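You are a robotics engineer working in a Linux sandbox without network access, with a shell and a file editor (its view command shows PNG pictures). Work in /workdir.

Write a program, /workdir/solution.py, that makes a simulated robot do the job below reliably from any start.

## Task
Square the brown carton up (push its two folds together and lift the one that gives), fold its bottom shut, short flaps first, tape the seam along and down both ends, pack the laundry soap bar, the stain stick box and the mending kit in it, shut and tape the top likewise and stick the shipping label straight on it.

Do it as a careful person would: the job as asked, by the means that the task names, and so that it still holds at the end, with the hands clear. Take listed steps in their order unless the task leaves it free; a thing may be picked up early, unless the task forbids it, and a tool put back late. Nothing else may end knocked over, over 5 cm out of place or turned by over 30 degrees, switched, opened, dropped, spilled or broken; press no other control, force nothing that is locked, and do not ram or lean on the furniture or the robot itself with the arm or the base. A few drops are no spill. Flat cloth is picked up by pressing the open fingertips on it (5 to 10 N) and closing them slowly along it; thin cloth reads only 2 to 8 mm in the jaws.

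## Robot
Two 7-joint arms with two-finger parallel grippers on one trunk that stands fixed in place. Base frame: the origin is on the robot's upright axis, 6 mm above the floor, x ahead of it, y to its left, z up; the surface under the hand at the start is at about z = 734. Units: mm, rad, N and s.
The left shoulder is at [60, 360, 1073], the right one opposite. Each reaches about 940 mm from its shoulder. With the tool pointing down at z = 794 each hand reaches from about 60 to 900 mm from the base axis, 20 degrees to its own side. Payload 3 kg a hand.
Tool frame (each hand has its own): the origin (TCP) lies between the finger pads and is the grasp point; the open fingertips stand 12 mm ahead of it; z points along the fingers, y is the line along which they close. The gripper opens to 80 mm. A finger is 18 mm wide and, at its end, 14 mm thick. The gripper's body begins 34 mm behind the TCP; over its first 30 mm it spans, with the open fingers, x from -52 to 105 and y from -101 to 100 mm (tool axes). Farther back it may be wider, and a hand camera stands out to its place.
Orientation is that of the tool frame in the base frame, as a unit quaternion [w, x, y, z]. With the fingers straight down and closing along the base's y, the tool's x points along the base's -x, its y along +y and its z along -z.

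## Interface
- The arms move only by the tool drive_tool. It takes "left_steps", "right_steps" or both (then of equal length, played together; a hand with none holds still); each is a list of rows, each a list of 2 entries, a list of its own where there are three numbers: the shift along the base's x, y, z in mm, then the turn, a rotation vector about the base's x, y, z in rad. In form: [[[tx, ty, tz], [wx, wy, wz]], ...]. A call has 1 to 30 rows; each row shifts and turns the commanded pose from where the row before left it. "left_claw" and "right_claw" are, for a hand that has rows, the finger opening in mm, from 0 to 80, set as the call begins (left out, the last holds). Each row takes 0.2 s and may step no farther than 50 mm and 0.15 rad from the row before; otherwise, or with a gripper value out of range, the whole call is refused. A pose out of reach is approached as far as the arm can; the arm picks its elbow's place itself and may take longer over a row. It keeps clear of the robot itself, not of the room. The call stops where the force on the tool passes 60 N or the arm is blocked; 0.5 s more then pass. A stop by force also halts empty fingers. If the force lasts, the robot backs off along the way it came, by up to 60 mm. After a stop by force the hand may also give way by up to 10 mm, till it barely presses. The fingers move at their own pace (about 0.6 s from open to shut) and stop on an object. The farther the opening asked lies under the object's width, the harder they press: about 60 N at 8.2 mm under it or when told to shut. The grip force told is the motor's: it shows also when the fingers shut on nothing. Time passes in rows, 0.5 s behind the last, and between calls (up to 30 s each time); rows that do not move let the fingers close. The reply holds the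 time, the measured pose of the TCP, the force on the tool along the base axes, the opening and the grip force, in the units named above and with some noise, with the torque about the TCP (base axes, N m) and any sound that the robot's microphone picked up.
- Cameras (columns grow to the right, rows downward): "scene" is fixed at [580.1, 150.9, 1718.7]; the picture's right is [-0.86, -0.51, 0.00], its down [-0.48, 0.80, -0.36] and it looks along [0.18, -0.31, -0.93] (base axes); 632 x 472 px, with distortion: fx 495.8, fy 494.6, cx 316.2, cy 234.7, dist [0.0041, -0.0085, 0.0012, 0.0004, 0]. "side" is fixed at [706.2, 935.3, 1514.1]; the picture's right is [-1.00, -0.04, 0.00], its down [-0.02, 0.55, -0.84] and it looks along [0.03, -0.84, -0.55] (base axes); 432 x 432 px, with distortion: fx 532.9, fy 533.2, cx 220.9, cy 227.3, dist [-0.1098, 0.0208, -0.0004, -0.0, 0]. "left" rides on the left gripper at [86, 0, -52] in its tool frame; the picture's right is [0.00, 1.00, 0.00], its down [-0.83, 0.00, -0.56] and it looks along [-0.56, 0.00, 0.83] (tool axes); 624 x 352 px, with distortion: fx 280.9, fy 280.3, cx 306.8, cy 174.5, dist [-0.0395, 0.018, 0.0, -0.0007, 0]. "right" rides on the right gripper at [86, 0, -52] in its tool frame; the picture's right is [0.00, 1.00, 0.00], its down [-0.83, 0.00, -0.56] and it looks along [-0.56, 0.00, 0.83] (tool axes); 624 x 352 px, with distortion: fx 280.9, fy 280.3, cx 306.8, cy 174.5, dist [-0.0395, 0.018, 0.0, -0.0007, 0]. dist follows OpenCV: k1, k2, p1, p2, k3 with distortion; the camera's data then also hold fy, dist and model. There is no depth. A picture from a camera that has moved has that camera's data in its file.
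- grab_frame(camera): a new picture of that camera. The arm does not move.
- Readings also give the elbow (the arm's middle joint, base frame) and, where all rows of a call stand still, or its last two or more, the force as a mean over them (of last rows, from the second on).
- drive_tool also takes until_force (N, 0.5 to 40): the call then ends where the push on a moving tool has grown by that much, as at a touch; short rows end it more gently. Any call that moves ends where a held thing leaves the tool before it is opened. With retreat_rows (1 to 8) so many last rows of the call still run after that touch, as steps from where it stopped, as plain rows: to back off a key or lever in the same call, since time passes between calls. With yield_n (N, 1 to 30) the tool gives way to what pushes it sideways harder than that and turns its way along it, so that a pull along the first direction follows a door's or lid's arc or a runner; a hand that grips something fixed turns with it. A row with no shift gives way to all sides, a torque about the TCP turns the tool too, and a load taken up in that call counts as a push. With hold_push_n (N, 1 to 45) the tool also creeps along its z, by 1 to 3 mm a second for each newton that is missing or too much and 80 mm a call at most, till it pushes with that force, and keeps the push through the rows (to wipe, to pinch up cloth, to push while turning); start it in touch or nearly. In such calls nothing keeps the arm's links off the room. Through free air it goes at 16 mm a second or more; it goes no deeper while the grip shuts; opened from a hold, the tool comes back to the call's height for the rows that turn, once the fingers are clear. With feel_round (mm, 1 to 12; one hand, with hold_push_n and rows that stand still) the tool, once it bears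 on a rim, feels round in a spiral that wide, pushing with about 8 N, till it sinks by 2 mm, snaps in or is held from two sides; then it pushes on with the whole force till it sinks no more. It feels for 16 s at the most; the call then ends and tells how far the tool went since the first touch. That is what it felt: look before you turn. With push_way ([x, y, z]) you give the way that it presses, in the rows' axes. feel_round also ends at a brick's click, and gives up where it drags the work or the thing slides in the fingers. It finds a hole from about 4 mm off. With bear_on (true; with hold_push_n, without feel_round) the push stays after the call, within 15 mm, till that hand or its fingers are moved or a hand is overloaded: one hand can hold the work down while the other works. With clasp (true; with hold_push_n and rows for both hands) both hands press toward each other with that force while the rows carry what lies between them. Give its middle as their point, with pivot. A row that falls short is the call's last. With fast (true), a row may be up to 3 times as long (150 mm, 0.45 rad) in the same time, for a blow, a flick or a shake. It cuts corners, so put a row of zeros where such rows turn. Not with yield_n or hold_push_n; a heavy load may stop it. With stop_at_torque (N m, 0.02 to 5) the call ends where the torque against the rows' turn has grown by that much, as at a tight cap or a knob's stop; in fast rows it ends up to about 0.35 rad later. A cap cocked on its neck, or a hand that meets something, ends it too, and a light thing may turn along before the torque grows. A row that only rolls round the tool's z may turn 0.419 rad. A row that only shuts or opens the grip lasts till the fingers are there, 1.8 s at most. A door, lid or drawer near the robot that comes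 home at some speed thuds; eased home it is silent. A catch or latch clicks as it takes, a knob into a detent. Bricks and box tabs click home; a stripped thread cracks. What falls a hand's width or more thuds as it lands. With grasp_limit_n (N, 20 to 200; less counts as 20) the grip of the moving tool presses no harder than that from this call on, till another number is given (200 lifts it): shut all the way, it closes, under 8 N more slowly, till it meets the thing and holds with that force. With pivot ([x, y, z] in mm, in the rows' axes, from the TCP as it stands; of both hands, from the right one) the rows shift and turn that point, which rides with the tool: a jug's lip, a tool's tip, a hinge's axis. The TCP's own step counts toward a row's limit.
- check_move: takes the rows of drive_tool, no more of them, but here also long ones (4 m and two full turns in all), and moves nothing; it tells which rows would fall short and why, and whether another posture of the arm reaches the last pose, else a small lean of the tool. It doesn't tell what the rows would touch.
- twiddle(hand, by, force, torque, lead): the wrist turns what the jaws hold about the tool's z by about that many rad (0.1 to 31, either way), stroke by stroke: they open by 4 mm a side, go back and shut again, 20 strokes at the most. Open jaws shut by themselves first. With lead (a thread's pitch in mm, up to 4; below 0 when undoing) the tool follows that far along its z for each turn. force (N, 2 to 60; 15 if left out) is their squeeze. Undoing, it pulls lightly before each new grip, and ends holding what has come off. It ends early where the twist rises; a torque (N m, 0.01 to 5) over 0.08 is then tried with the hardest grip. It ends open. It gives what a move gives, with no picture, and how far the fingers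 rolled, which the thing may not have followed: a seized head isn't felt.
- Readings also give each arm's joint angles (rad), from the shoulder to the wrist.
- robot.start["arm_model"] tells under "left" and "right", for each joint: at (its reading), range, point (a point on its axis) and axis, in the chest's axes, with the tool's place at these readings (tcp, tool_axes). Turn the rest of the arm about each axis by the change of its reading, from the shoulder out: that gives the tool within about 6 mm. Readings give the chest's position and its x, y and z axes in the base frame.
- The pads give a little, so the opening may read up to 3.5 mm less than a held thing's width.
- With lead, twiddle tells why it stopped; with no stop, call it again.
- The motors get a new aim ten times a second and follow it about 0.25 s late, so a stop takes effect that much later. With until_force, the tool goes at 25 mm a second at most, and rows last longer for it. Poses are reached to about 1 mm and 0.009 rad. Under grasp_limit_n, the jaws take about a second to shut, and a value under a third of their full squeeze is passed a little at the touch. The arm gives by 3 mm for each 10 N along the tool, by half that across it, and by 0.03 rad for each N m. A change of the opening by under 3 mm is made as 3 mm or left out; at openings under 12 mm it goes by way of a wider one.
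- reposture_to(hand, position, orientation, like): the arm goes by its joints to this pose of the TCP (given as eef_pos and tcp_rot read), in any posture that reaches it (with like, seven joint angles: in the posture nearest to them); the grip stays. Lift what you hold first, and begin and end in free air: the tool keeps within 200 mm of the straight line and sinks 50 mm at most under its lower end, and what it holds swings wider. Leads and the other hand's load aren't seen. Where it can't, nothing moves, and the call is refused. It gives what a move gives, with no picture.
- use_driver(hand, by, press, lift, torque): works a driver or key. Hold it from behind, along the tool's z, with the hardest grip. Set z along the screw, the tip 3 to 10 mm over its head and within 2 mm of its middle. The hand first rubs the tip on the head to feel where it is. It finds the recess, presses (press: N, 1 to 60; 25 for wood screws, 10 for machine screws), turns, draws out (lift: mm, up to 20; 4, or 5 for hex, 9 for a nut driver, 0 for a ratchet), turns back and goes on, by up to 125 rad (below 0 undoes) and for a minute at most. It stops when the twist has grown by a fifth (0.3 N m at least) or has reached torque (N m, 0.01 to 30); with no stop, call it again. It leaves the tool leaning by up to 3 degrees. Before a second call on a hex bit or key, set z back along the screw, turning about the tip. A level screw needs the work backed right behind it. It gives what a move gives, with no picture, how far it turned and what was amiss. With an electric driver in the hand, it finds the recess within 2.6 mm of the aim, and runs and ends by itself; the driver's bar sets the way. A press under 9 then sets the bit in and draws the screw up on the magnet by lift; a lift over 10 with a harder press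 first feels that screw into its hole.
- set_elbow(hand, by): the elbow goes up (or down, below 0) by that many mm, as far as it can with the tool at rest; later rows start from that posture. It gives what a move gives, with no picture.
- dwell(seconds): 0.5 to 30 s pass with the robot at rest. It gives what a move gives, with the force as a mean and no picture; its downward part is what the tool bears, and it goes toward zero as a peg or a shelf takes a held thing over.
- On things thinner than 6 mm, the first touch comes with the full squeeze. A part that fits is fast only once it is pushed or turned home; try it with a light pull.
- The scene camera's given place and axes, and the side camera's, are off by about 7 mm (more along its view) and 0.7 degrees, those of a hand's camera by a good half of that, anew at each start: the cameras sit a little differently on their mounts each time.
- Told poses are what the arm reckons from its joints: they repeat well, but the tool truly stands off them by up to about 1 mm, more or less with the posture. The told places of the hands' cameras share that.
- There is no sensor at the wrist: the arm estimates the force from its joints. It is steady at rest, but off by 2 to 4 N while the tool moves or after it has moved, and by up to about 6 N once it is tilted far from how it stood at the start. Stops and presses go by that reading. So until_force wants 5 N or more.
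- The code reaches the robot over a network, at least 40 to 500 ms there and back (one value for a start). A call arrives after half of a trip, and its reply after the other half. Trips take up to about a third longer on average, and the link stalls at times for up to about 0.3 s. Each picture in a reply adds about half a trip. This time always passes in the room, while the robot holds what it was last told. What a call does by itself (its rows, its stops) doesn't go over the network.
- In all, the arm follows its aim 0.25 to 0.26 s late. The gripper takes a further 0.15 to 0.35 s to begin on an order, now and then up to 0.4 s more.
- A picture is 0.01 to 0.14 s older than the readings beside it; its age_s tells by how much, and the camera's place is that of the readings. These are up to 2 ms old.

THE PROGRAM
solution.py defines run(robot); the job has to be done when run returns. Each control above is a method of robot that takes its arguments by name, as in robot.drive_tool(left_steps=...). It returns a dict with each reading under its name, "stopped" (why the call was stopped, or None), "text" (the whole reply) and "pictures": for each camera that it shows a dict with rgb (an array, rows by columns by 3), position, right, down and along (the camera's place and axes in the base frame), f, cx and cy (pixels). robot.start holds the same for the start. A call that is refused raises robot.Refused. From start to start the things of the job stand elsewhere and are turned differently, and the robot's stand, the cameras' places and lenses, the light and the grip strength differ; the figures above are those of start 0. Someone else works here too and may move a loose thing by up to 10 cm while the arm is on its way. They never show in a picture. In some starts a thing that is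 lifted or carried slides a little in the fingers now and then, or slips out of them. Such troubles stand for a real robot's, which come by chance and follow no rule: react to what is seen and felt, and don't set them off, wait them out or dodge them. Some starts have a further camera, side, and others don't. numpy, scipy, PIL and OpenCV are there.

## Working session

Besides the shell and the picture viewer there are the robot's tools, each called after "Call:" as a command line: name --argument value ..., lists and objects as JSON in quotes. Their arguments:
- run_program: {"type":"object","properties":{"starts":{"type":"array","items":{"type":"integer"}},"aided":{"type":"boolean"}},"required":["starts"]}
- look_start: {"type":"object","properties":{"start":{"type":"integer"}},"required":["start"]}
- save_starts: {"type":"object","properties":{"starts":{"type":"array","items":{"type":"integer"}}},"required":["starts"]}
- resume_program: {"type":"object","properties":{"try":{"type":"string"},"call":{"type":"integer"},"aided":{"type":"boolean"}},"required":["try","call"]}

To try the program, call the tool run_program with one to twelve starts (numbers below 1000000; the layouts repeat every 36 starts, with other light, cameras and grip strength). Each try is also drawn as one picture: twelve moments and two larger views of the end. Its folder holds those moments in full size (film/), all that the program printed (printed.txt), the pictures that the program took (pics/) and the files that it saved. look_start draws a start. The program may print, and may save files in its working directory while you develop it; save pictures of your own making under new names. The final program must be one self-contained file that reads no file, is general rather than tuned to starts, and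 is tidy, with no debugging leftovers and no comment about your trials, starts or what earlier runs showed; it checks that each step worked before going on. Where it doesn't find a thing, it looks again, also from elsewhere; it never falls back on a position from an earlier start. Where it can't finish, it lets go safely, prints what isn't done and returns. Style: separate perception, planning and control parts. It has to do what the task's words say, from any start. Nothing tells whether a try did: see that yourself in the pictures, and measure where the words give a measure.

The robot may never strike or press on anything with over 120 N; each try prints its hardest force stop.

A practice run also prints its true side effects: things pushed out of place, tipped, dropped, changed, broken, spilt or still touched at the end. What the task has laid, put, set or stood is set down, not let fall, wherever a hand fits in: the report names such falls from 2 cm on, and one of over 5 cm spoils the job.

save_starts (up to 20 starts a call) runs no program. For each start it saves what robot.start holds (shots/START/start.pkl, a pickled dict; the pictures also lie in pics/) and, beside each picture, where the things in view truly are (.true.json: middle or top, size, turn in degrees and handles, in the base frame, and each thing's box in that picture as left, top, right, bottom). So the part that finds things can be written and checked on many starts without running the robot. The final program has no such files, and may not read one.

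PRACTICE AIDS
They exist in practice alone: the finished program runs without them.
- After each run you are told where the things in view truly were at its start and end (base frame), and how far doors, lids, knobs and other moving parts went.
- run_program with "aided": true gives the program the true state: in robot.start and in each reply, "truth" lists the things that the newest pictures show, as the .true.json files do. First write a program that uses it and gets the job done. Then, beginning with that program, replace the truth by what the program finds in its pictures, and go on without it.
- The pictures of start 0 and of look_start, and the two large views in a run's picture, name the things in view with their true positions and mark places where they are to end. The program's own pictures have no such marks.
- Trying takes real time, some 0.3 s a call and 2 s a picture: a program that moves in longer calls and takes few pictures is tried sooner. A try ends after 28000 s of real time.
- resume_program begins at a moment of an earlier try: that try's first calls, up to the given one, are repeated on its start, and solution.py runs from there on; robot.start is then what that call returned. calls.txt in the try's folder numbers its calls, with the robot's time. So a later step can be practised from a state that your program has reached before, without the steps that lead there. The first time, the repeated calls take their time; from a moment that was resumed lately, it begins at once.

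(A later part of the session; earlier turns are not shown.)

View /workdir/runs/124_start2066/film.png

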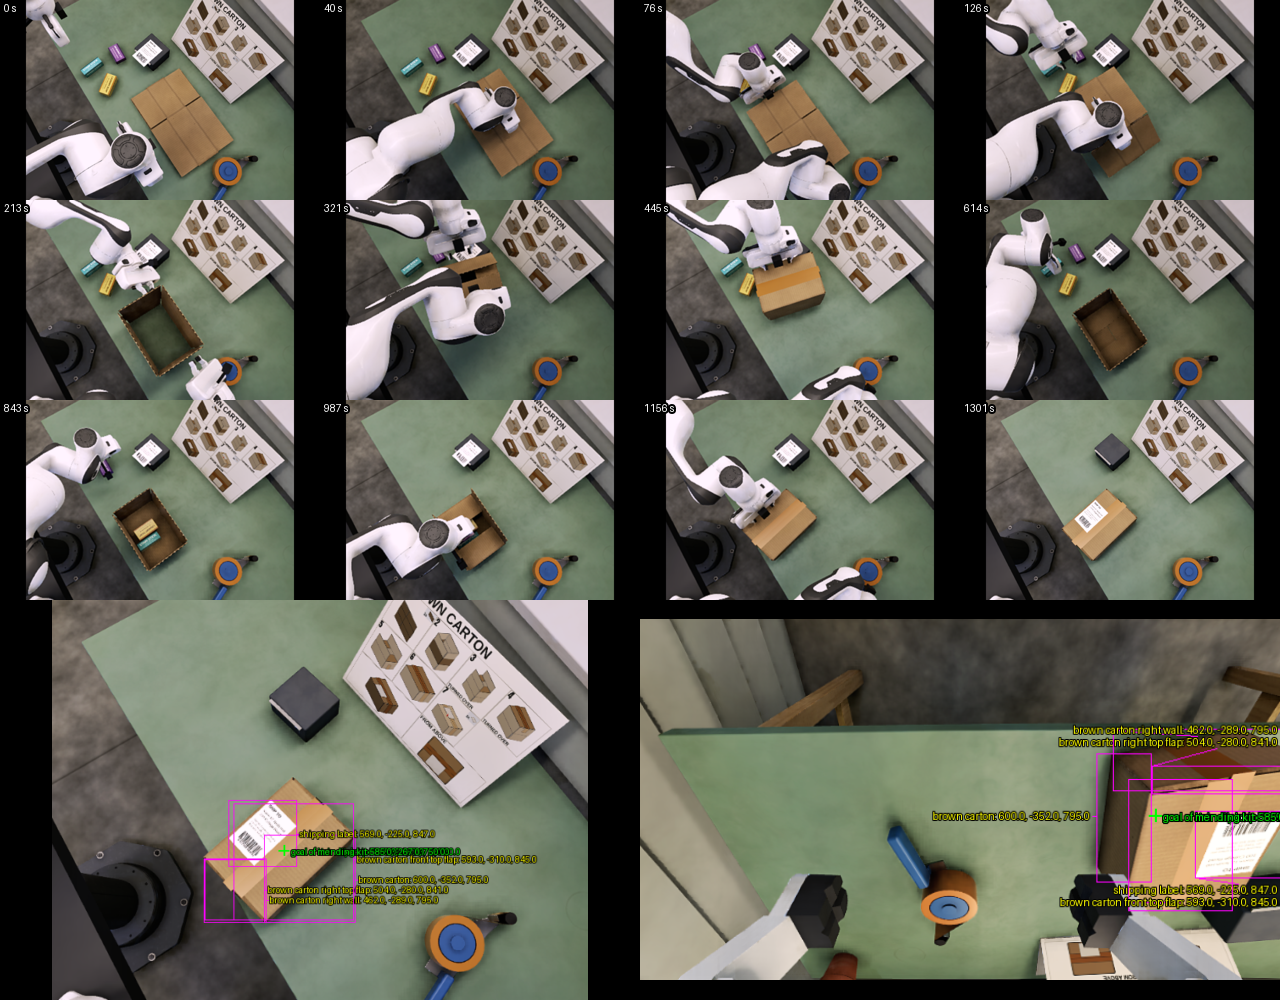

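```bash
cd /workdir && sed -n '1,47p;130,400p' src/40_job.py
```

```text
# ----------------------------------------------------------------------------
# The job
# ----------------------------------------------------------------------------

def needed(plan, what):
    if plan is None:
        raise Failure(f"no way was found to {what}")
    return plan


def both(frame, pose_of, stations):
    return {hand: [frame @ pose_of(hand, station) for station in stations] for hand in HANDS}


class Job:
    def __init__(self, robot):
        self.scene = Scene()
        self.planner = Planner(robot.start, self.scene)
        self.arms = Arms(robot, self.planner)
        self.eyes = Eyes(robot, self.arms)
        self.gun_home = None
        self.packer = None
        self.inside = None

    @property
    def carton(self):
        return self.scene.poses[CARTON]

    def steps(self):
        return [("find the things", self.eyes.survey),
                ("square the carton up", self.square_up),
                ("stand it bottom up", self.stand_up),
                ("fold the bottom's short flaps", lambda: self.fold_short_flaps(OPEN_HEIGHT)),
                ("fold the bottom's long flaps", lambda: self.fold_long_flaps(OPEN_HEIGHT)),
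                ("tape the bottom", lambda: self.tape(OPEN_HEIGHT)),
                ("turn the carton over", self.turn_over),
                ("pack the goods", self.pack),
                ("fold the top's short flaps", lambda: self.fold_short_flaps(SHUT_HEIGHT)),
                ("fold the top's long flaps", lambda: self.fold_long_flaps(SHUT_HEIGHT)),
                ("tape the top", lambda: self.tape(SHUT_HEIGHT)),
                ("stick the label on", self.stick_label),
                ("put the tape gun back", self.return_gun)]

    # Sliding things along the table

            angles = angles[[pose.p[2] > self.arms.pose("right").p[2] - 6 for pose in folds(angles)["right"]]]
        raise Failure("the carton does not open")

    def set_creases(self, x):
        """Racks the opened tube past square, one way or the other, until it rests square."""
        arms, angle = self.arms, 80
        for hold, tolerance in ((60, 2), (90, 2.5), (120, 4), (120, 6)):
            arms.go("right", self.carton @ racking(x, angle), step=3, twist=.04)
            if angle < 90:
                self.rack_over(x, angle, hold)
            else:
                back = np.linspace(angle, 90 - (angle - 90) * (hold - 90) / 30, 5)
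                arms.go("right", *[self.carton @ racking(x, a) for a in back], step=8)
                arms.shift(["right"], 24 * Z, step=3)
            arms.shift(["right"], 50 * Z, step=25)
            pose, angle = needed(fit_tube(self.eyes.round_carton(80), self.carton), "see the opened carton")
            self.scene.set_carton(pose, Planner.TUBE)
            if abs(angle - 90) < tolerance:
                return
            left = Stroke("left", [pose @ backing(x, angle, 14)], 36)
            right = Stroke("right", [pose @ racking(x, angle, 3, 6)])
            arms.travel(*([left, right] if angle < 90 else [right]), above=50)
            if angle < 90:
                arms.go("left", *left.poses, pose @ backing(x, angle, 2), step=6)
            arms.go("right", *right.poses, step=10)
        raise Failure("the carton does not stay square")

    def rack_over(self, x, angle, hold):
        arms, tube, angles = self.arms, self.carton, np.linspace(angle, 100, 9)
        arms.move({"left": [tube @ backing(x, a) for a in angles], "right": [tube @ racking(x, a) for a in angles]},
                  step=8)
        arms.go("left", *[arms.aim["left"] + tube.R @ away for away in (vec(0, 55, 110), vec(0, 165, 170))], step=25)
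        arms.go("right", *[tube @ racking(x, a) for a in range(105, 136, 5)], step=10)
        arms.wait(hold)
        arms.go("right", *[tube @ racking(x, a, 6, 0) for a in range(130, 79, -5)], step=10)

    # Turning the carton

    def tumble(self, plan, size):
        """Clasps the carton between the hands, gives it a quarter turn and sets it down."""
        goal, way, contact, roll = plan.option
        grip = Pose(contact, turn(Y * rad(roll)))
        resting = tumbling(self.carton, goal, size, way, 0)

        def clasp(middles, off):
            return {hand: [middle @ grip @ clasping(hand, size[1] / 2 + off) for middle in middles] for hand in HANDS}

        def squeeze():
            return (self.arms.force("left") - self.arms.force("right")) @ self.carton.R[:, 1] / 2

        self.arms.travel(*plan.strokes[1:3])
        self.arms.move(clasp(resting[:1], 6), step=6, rest=2)
        free = squeeze()
        for off in range(-5, -18, -2):
            self.arms.move(clasp(resting[:1], off), step=3, rest=2)
            if squeeze() - free > 6.5:
                break
        else:
            raise Failure("the hands do not get hold of the carton")
        self.arms.move(clasp(tumbling(self.carton, goal, size, way, 20), off), step=20, twist=.09)
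        self.arms.move(clasp([resting[-1] + -1.5 * Z], off), step=3)
        self.arms.move(clasp([resting[-1] + -1.5 * Z], 22), step=5)
        self.scene.set_carton(goal, size[::-1])

    def stand_up(self):
        self.tumble(needed(self.planner.standing_up(), "stand the carton up"), Planner.TUBE)
        self.scene.set_carton(self.carton @ flat(0, 0, 0, np.pi / 2), Planner.STANDING + FLAP * Z)
        self.eyes.measure_standing(OPEN_HEIGHT, (0, 0), (0, 0))

    def turn_over(self):
        plan = needed(self.planner.flipping(0), "turn the carton over")
        self.tumble(plan, Planner.STANDING)
        self.tumble(needed(self.planner.flipping(1, plan.option[1]), "turn the carton over"), Planner.STANDING[::-1])
        self.eyes.measure_standing(SHUT_HEIGHT, (0, 0), (0, 0))
        goal, self.packer = needed(self.planner.packing_place(), "reach into the carton").option
        self.swing_to(goal, SHUT_HEIGHT, (0, 0))

    def swing_to(self, goal, height, short_flaps=()):
        """Slides and turns the standing carton by a raised long flap, lifted a little lest the carton trip."""
        arms = self.arms
        for _ in range(4):
            stroke, = needed(self.planner.turning(goal, height), "turn the carton round").strokes
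            hand, pinch = stroke.hand, stroke.poses[0].inverse() @ self.carton
            arms.travel(stroke, above=55)
            arms.go(hand, stroke.poses[0], step=15)
            arms.jaws(hand, 0, limit=25)
            with arms.carrying():
                arms.go(hand, *[pose + 5 * Z for pose in stroke.poses], stroke.poses[-1], step=18, twist=.1)
            arms.jaws(hand, 40)
            reached = arms.pose(hand) @ pinch
            arms.shift([hand], 60 * Z, step=25)
            self.scene.poses[CARTON] = flat(*reached.p[:2], goal.p[2], goal.yaw + wrap(reached.yaw - goal.yaw, np.pi))
            self.eyes.measure_standing(height, (0, 0), short_flaps)
            if rows_between(self.carton, goal, 25, .15) < 1:
                return
        raise Failure("the carton does not follow the hand")

    # Flaps

    def fold_short_flaps(self, height):
        """Bends the short flaps far in, together lest the carton slide, till they rest level."""
        arms = self.arms
        facing = {hand: self.planner.short_flap_facing(hand, self.carton) for hand in HANDS}

        def flaps(angles):
            return both(self.carton, lambda hand, angle: on_short_flap(hand, facing[hand], height, angle), angles)

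        for bend, hold, least in ((155, 6, 88), (158, 10, 87), (162, 20, 85), (166, 40, 80)):
            arms.travel(*[Stroke(hand, way) for hand, way in flaps((-22, 90, 160)).items()], above=60)
            arms.move(flaps([-22]), step=20)
            arms.move(flaps(np.linspace(-10, bend, 22)))
            arms.wait(hold)
            arms.move(flaps(range(140, 49, -15)))
            arms.shift(HANDS, 90 * Z, step=25)
            views = self.eyes.measure_standing(height, (0, 0))[1]
            if min(short_flap_angle(views, self.carton, height, side) for side in (1, -1)) >= least:
                return
        raise Failure("the short flaps do not stay folded")

    def fold_long_flaps(self, height):
        def flaps(angles, radius=55):
            return both(self.carton, lambda hand, angle: on_long_flap(hand, height, angle, radius), angles)

        self.swing_to(needed(self.planner.taping_place(height), "tape the carton").option, height)
        self.arms.travel(*[Stroke(hand, way, 60) for hand, way in flaps((-28, 95), 65).items()])
        self.arms.move(flaps(range(-10, 31, 8), 62), rest=2)
        self.arms.move(flaps(np.linspace(38, 97, 9)), rest=2)
        self.arms.wait(15)
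        self.arms.move(flaps(range(85, 9, -15)))
        self.arms.shift(HANDS, 60 * Z, step=25)
        if min(self.eyes.measure_standing(height, (50, 50))[0].long_flaps) < 30:
            raise Failure("the long flaps do not stay folded")

    # Tape

    def free_gun(self):
        """Draws the gun into the open if it cannot be gripped where it lies; gives the plan of the grip."""
        for _ in range(4):
            self.lay_flat(GUN)
            if plan := self.planner.gun_grip():
                return plan
            self.drag(GUN, self.planner.dragging_gun())
            self.eyes.seek(GUN)
        raise Failure("the tape gun cannot be reached")

    def grip_gun(self):
        """Grips the gun by its handle; gives the hand's pose in the gun's frame."""
        for _ in range(5):
            plan = self.free_gun()
            self.arms.travel(plan.strokes[0])
            if self.eyes.update([self.eyes.snap("right")], GUN):
                self.gun_home = None
                continue
            grip = self.scene.poses[GUN] @ plan.option
            self.arms.go("right", grip + 45 * Z, grip, step=12)
            self.arms.jaws("right", 0)
            if 16 < self.arms.gap("right") < 28:
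                self.gun_home = self.gun_home or self.scene.poses[GUN]
                return plan.option
            self.arms.jaws("right", 56)
            self.arms.shift(["right"], 90 * Z, step=20)
        raise Failure("the tape gun could not be gripped")

    def put_gun(self, place, hold):
        """Lays the gun down; tells whether it was in the fingers till then."""
        with self.arms.carrying():
            if self.arms.holds("right"):
                self.arms.set_down(Stroke("right", [place @ hold], 56, carried(GUN_BALLS, hold.inverse())), GUN)
                self.scene.poses[GUN] = place
                return True
        self.scene.poses[GUN] = flat(*self.arms.pose("right").p[:2], self.scene.table, place.yaw)
        return False

    def move_gun(self, place):
        hold = self.grip_gun()
        with self.arms.carrying():
            self.arms.shift(["right"], 90 * Z, step=20)
        if not self.put_gun(place, hold):
            self.eyes.seek(GUN)
            self.free_gun()

    def right_gun(self, plan):
        """Pinches the gun that stands on an edge, slides it into the open and tips it onto its plate."""
        arms, (pinch, slide, _) = self.arms, plan.strokes
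        arms.travel(pinch._replace(poses=pinch.poses + slide.poses))
        if not arms.go("right", pinch.poses[-1], step=5, until_force=10):
            arms.jaws("right", 0)
            with contextlib.suppress(FellShort), arms.carrying():
                arms.go("right", *slide.poses, step=12, twist=.06)
                self.scene.poses[GUN] = plan.option
            arms.jaws("right", 80)
        with contextlib.suppress(FellShort):
            arms.go("right", arms.aim["right"] @ Pose(-45 * Z), step=8)

    def flip_gun(self, plan):
        """Lifts the gun by its handle's end, so lightly that it swings down, and lays it on its other side."""
        arms, (raising_way, laying_way) = self.arms, gun_flip(self.scene.poses[GUN], *plan.option)
        arms.travel(plan.strokes[1], above=70)
        if not arms.go("right", raising_way[0], step=5, until_force=10):
            arms.jaws("right", 0, limit=20)
            with arms.carrying():
                arms.go("right", *raising_way, step=18)
                hanging = Stroke("right", laying_way, 22, HANGING_GUN_BALLS)
                arms.travel(hanging, without=[GUN], twist=.09, open_jaws=False)
                arms.go("right", *laying_way, step=12, twist=.06)
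            arms.jaws("right", 56)
            self.scene.poses[GUN] = plan.option[0]
        arms.shift(["right"], 70 * Z, step=20)

    def tape(self, height):
        place = self.scene.poses[GUN]
        for _ in range(8):
            self.hold_flaps_shut(height)
            try:
                hold = self.grip_gun()
                with contextlib.suppress(Failure), self.arms.carrying():
                    self.run_tape(height, hold)
                laid = self.put_gun(place if height == OPEN_HEIGHT else self.gun_home, hold)
            finally:
                self.arms.shift(["left"], 90 * Z, step=15)
                self.scene.set_carton(self.carton, (2 * HALF_LONG, 2 * HALF_WIDE, height + 60))
            if not laid:
                self.eyes.seek(GUN)
                self.free_gun()
            if self.eyes.taped(height):
                return
        raise Failure("the tape does not cover the seam and both ends")

    def return_gun(self):
        for _ in range(7):
            if rows_between(self.scene.poses[GUN], self.gun_home, 20, .2) < 1:
                return
            self.move_gun(self.gun_home)
        raise Failure("the tape gun is not back in its place")

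    def hold_flaps_shut(self, height):
        arms, top = self.arms, self.carton + Z * height
        arms.travel(Stroke("left", [top @ straddling(0), top @ steadying("left", 0)]), above=95)
        arms.swing_elbow("left")
        arms.go("left", top @ straddling(10), step=10)
        arms.go("left", top @ straddling(-12), step=4, rest=2)
        self.scene.set_carton(self.carton, (2 * HALF_LONG, 2 * HALF_WIDE, height))

    def run_tape(self, height, hold):
        """Rolls the gun up the far end, along the seam and down the near end, feeling for each face, and cuts.

        Pressing on an end turns the handle between weak fingers, so the hand twists ahead till the tape is heard to
        take or the roller is felt to bear.
        """
        arms, top, gap = self.arms, self.carton + Z * height, self.arms.gap("right")

        def roll(stations, lift=0., twist=0., step=4):
            way = [top @ (gun_at(*station) + lift * Z) @ twisted(hold, twist) for station in stations]
            arms.go("right", *way, step=step, twist=.05, rest=2)
            return arms.force("right") @ top.R

        def check_running():
            if "rip" not in (sounds := arms.sounds()) or "snap" in sounds:
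                raise Failure("the tape did not run along the seam")

        def roll_on_end(stations, sense, free, lift=0.):
            enough = 5 if "rip" in arms.sounds() else 7.5
            for twist in TAPE_TWISTS:
                if sense * (free - roll(stations[:1], lift, sense * twist))[0] > enough or "rip" in arms.sounds():
                    return roll(stations, lift, sense * min(1.4 * twist + .5, twist + 5))
            raise Failure("the tape does not take")

        arms.shift(["right"], 90 * Z, step=20)
        arms.swing_elbow("right")
        arms.travel(self.planner.tape_stroke(self.carton, height, hold), without=[GUN], twist=.11, open_jaws=False)
        arms.swing_elbow("right")
```

```bash
cd /workdir && sed -n '400,563p;608,645p' src/40_job.py
```

```text
        arms.swing_elbow("right")
        free = roll(TAPE_APPROACH, step=25)
        arms.sounds()
        roll_on_end(TAPE_UP, -1, free)
        free, lift = roll(TAPE_OVER), 0
        for station in TAPE_ON:
            lift += np.clip((roll([station], lift) - free)[2] - 11, -12, 12) / 2.6
        check_running()
        arms.go("left", top @ straddling(15), top @ (straddling(40) + 80 * Y), top @ steadying("left", 25), step=20)
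        arms.swing_elbow("left")
        arms.go("left", top @ steadying("left", -9), step=5, rest=2)
        arms.swing_elbow("right")
        roll(TAPE_ALONG, lift, step=9)
        check_running()
        free = roll(TAPE_ROUND[:2], lift)
        arms.sounds()
        roll(TAPE_ROUND[2:], lift)
        roll_on_end(TAPE_DOWN, 1, free, lift)
        twist = min(np.degrees((arms.gap("right") - gap) / 20), 12)
        for station in TAPE_CUT:
            roll([station], lift, twist)
            if "snap" in arms.sounds():
                break
        roll(TAPE_LEAVE[:1], lift)
        roll(TAPE_LEAVE[1:], step=25)

    # Packing

    def pack(self):
        """Packs the goods, the kit last; one that cannot be taken where it lies, or twice was not, is shifted."""
        waiting, misses = list(GOODS), 0
        for _ in range(30):
            for name in waiting:
                self.lay_flat(name)
            names = waiting[:-1] or waiting
            plans = {name: self.planner.good_grip(self.packer, name) for name in names}
            name = next((name for name in names if plans[name]), names[0])
            moving = (misses >= 2 or not plans[name]) and self.planner.dragging_free(self.packer, name)
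            if moving or not plans[name]:
                self.drag(name, moving)
                self.eyes.seek(name)
                misses = 0
            elif self.pack_good(name, plans[name], waiting):
                waiting.remove(name)
                del self.scene.poses[name]
                if not waiting:
                    return
                self.gather([name for name in GOODS if name not in waiting])
                misses = 0
            else:
                misses += 1
        raise Failure("not packed: " + ", ".join(waiting))

    def pack_good(self, name, plan, loose):
        """One attempt to bring a good into the carton; tells whether it then lies there."""
        arms, hand, (end, lean, play) = self.arms, self.packer, plan.option
        arms.travel(plan.strokes[0]._replace(gap=80))
        if self.eyes.update([self.eyes.snap(hand)], *loose):
            return False
        pose, hold = self.scene.poses[name] @ flat(0, 0, 0, end), holding_good(name, lean)
        load = carried(edge_balls(GOODS[name], 0), hold.inverse())
        way = [self.carton @ station for station in stowing(name, len(GOODS) - len(loose), hand)]
        stowed = False
        try:
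            with contextlib.suppress(Stopped), arms.carrying():
                if not self.take_good(name, pose, pose @ hold, GOODS[name][1] + play):
                    self.eyes.seek(name)
                    return False
                arms.travel(Stroke(hand, way, GOODS[name][1], load), without=[name], twist=.11, open_jaws=False)
                if self.eyes.hangs_well(hand, name, arms.pose(hand) @ hold.inverse()):
                    stowed = self.stow(name, way)
        finally:
            with arms.carrying():
                if arms.holds(hand):
                    arms.set_down(Stroke(hand, [pose @ hold], GOODS[name][1] + play, load), name)
        self.look_inside()
        if len(seen_in_carton(name, self.inside, self.carton)) or (stowed and name == SOAP):
            return True
        try:
            self.eyes.seek(name)
        except Missing:
            if stowed:
                return True
            raise
        return False

    def take_good(self, name, pose, grip, wide):
        """Grips a good, the boxes as lightly as the jaws allow, and lifts it; tells whether it is held."""
        arms, hand, width = self.arms, self.packer, GOODS[name][1]
        for kept in (.75, .75, 0):
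            arms.go(hand, grip + 65 * Z, step=20, jaws={hand: wide})
            if name != SOAP:
                arms.open_in_step(hand, wide)
            arms.go(hand, grip + 24 * Z, step=20, rest=2, jaws={hand: wide})
            if arms.go(hand, grip, step=4, until_force=7) or not self.eyes.lies_between_fingers(hand, name, pose):
                break
            if name == SOAP:
                arms.grip_firmly(hand, width)
            else:
                arms.grip_lightly(hand, width)
            least = max(kept * arms.squeeze(hand), .6)
            arms.go(hand, grip + 12 * Z, step=3, rest=5)
            if arms.squeeze(hand) >= least:
                arms.go(hand, grip + 45 * Z, step=10)
                return True
            arms.go(hand, grip + Z, step=4)
            arms.jaws(hand, wide)
        arms.go(hand, grip + 45 * Z, step=10)
        return False

    def stow(self, name, way):
        """Lets a good go in the carton; tells whether it was held all the way."""
        arms, hand = self.arms, self.packer
        try:
            with arms.carrying():
                arms.go(hand, *way[:-1], step=10, rest=1)
                if arms.go(hand, way[-1], step=3, until_force=7):
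                    arms.go(hand, way[-1] + Z * (arms.aim[hand].p - way[-1].p), step=3, twist=.05)
            held = arms.holds(hand)
            arms.jaws(hand, GOODS[name][1] + 7)
            return held
        finally:
            arms.go(hand, *[pose for pose in way[-2:1:-1] if pose.p[2] > arms.aim[hand].p[2]], way[2] + 60 * Z, step=12)

    def gather(self, packed):
        """Draws the goods toward the carton's middle till the short flaps can swing past them.

        A closing finger draws a good along, while the hand's body at the end wall keeps the carton from following.
        """
        arms, hand = self.arms, self.packer
        for _ in range(4):
            seen = [x for name in packed for x, _, _ in seen_in_carton(name, self.inside, self.carton)]
            edge = max(seen, key=abs, default=0)
            if abs(edge) <= 52:
                return
            way, gap = gathering(edge)
            way = [self.carton @ pose for pose in way]
            arms.travel(Stroke(hand, way, gap))
            arms.go(hand, *way, step=12, rest=2)
            if arms.press(hand, 4, 14):
                arms.jaws(hand, 13)
            arms.go(hand, arms.aim[hand] + 15 * Z, *way[-2::-1], step=12)
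            self.look_inside()

    def look_inside(self):
        views = self.eyes.look(self.carton.p, {self.packer: (0, 30, -30)}, 84, 340)
        self.inside = needed(views or None, "look into the carton")[0]

    # Label

    def stick_label(self):
        swing, slip = self.take_label()
        root = label_root(swing)
        for _ in range(3):
            spot = self.planner.label_spot()
            self.lay_label([spot @ pose @ root @ (root @ slip).inverse() for pose in laying(swing)])
            if (laid := self.eyes.laid_label()) or not (slip := self.bring_label(swing)):
                break
        self.arms.jaws("left", 80)
        self.smooth_label(laid or self.planner.label_spot())
        laid = self.eyes.laid_label()
        if laid is None or abs(wrap(laid.yaw - self.carton.yaw, np.pi)) > rad(6):
            raise Failure("the label is not seen lying straight on the carton")


    def smooth_label(self, label):
        arms, (stroke,) = self.arms, needed(self.planner.smoothing(label), "press the label down").strokes
        arms.travel(stroke, above=45)
        for pose in stroke.poses:
            arms.go(stroke.hand, pose + 25 * Z, step=20)
            arms.go(stroke.hand, pose + -5 * Z, step=6, rest=3)
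            arms.go(stroke.hand, pose + 25 * Z, step=20)

    def withdraw(self):
        """Lowers and lets go whatever is still held, and takes the hands clear."""
        arms = self.arms
        busy = [hand for hand in HANDS if hand not in arms.idle()]
        with contextlib.suppress(Failure, arms.robot.Refused):
            if busy:
                arms.shift(busy, -400 * Z, step=5, until_force=8)
                for hand in busy:
                    arms.jaws(hand, min(arms.gap(hand) + 30, 80))
        with contextlib.suppress(Failure, arms.robot.Refused):
            arms.park()


def run(robot):
    job = Job(robot)
    steps = job.steps()
    for done, (_, step) in enumerate(steps):
        try:
            step()
        except Exception as trouble:
            print(f"Stopped: {trouble}. Not done: " + "; ".join(name for name, _ in steps[done:]) + ".")
            break
    job.withdraw()
```

```bash
cd /workdir && sed -n '400,432p' src/30_control.py; grep -n "def tape_cover" -A22 src/10_vision.py; ./build final && python3 -c "import runpy; runpy.run_path('solution.py')" && echo ok; python3 -m pyflakes solution.py 2>&1 | head -5; grep -n "open(\|pickle\|truth\|print(" solution.py
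```

```text
        for side in (1, -1):
            views += self.look(spots[0], {hand: side * vec(60, 40, 80, 20)}, 56, 350)
        return pose_seen()

    def round_carton(self, height, hands=HANDS):
        """A view of the carton from each hand's side."""
        return self.look(self.scene.poses[CARTON].p + Z * height,
                         {hand: -SIDE[hand] * vec(50, 35, 65) for hand in hands}, 48, 430)

    def measure_standing(self, height, long_flaps=(), short_flaps=(), hands=HANDS):
        """Updates the standing carton's place from new views; the flaps' angles are as expected."""
        for _ in range(2):
            views = self.round_carton(height / 2 + 30, hands)
            found = fit_standing(views, self.scene.poses[CARTON], height, long_flaps, short_flaps)
            if found:
                top = height + FLAP * cos(min(found.long_flaps, default=90))
                self.scene.set_carton(found.pose, (2 * HALF_LONG, 2 * HALF_WIDE, top))
                return found, views
        raise Failure("the carton does not stand as it should")

    def laid_label(self):
        return laid_label(self.measure_standing(SHUT_HEIGHT)[1], self.scene.poses[CARTON])

    def taped(self, height):
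        """Whether tape shows all along the seam and down both ends."""
        views = self.measure_standing(height)[1]
        carton = self.scene.poses[CARTON]
        for end in (-1, 1):
            azimuths = np.degrees(carton.yaw) + 90 * (1 + end) - end * vec(0, 20, 40)
            views += self.look(carton(end * HALF_LONG, 0, height - 25), {"right": azimuths}, 56, 210)
        return min(tape_cover(views, carton, height)) > .8
538:def tape_cover(views, carton, height):
539-    """The shares of the seam, and of each end that a view faces, whose tint differs from the card beside them."""
540-    def stands_out(view, grid):
541-        colours = np.log(view.at(view.rgb, grid) + .02)
542-        orange = colours[..., 0] - colours[..., 2]
543-        gain = np.median(orange[:, abs(across) < 20], 1) - np.median(orange[:, abs(across) > 20], 1)
544-        return (np.abs(gain) > .15) & (view.at(view.seen, grid).min(1) > .99)
545-
546-    def sightings_of(normal, first, last):
547-        grid = carton(np.linspace(first, last, 24)[:, None] + across[:, None] * Y)
548-        return [stands_out(view, grid) for view in views if unit(carton.local(view.camera.p) - first) @ normal > .3]
549-
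550-    across = np.r_[-62:-40:3, -12:13:3, 41:63:3]
551-    lines = [(Z, (-115, 0, height), (115, 0, height))] + [
552-        (end * X, (end * HALF_LONG, 0, height - 12), (end * HALF_LONG, 0, height - 34)) for end in (-1, 1)]
553-    return [np.any(seen, 0).mean() for line in lines if (seen := sightings_of(*line))]
554-
555-
556-def morph(image, operation, width):
557-    return cv2.morphologyEx(np.float32(image), operation, cv2.getStructuringElement(cv2.MORPH_ELLIPSE, (width, width)))
558-
559-
560-def patches(mask, grid):
ok
python3.13: No module named pyflakes
1031:    def in_the_open(self, point):
1357:    def _footprint(self, *poses):
1502:            strokes = [self._footprint(pose),
1553:            return [self._footprint(pose)] + self._short_flap_strokes(pose, SHUT_HEIGHT) + [Stroke(hand, inside, 50)]
1588:            plan = self.choose(ways, lambda way: [self._footprint(*way[1:-1])], obstacles, cost_of)
2802:            print(f"Stopped: {trouble}. Not done: " + "; ".join(name for name, _ in steps[done:]) + ".")
```

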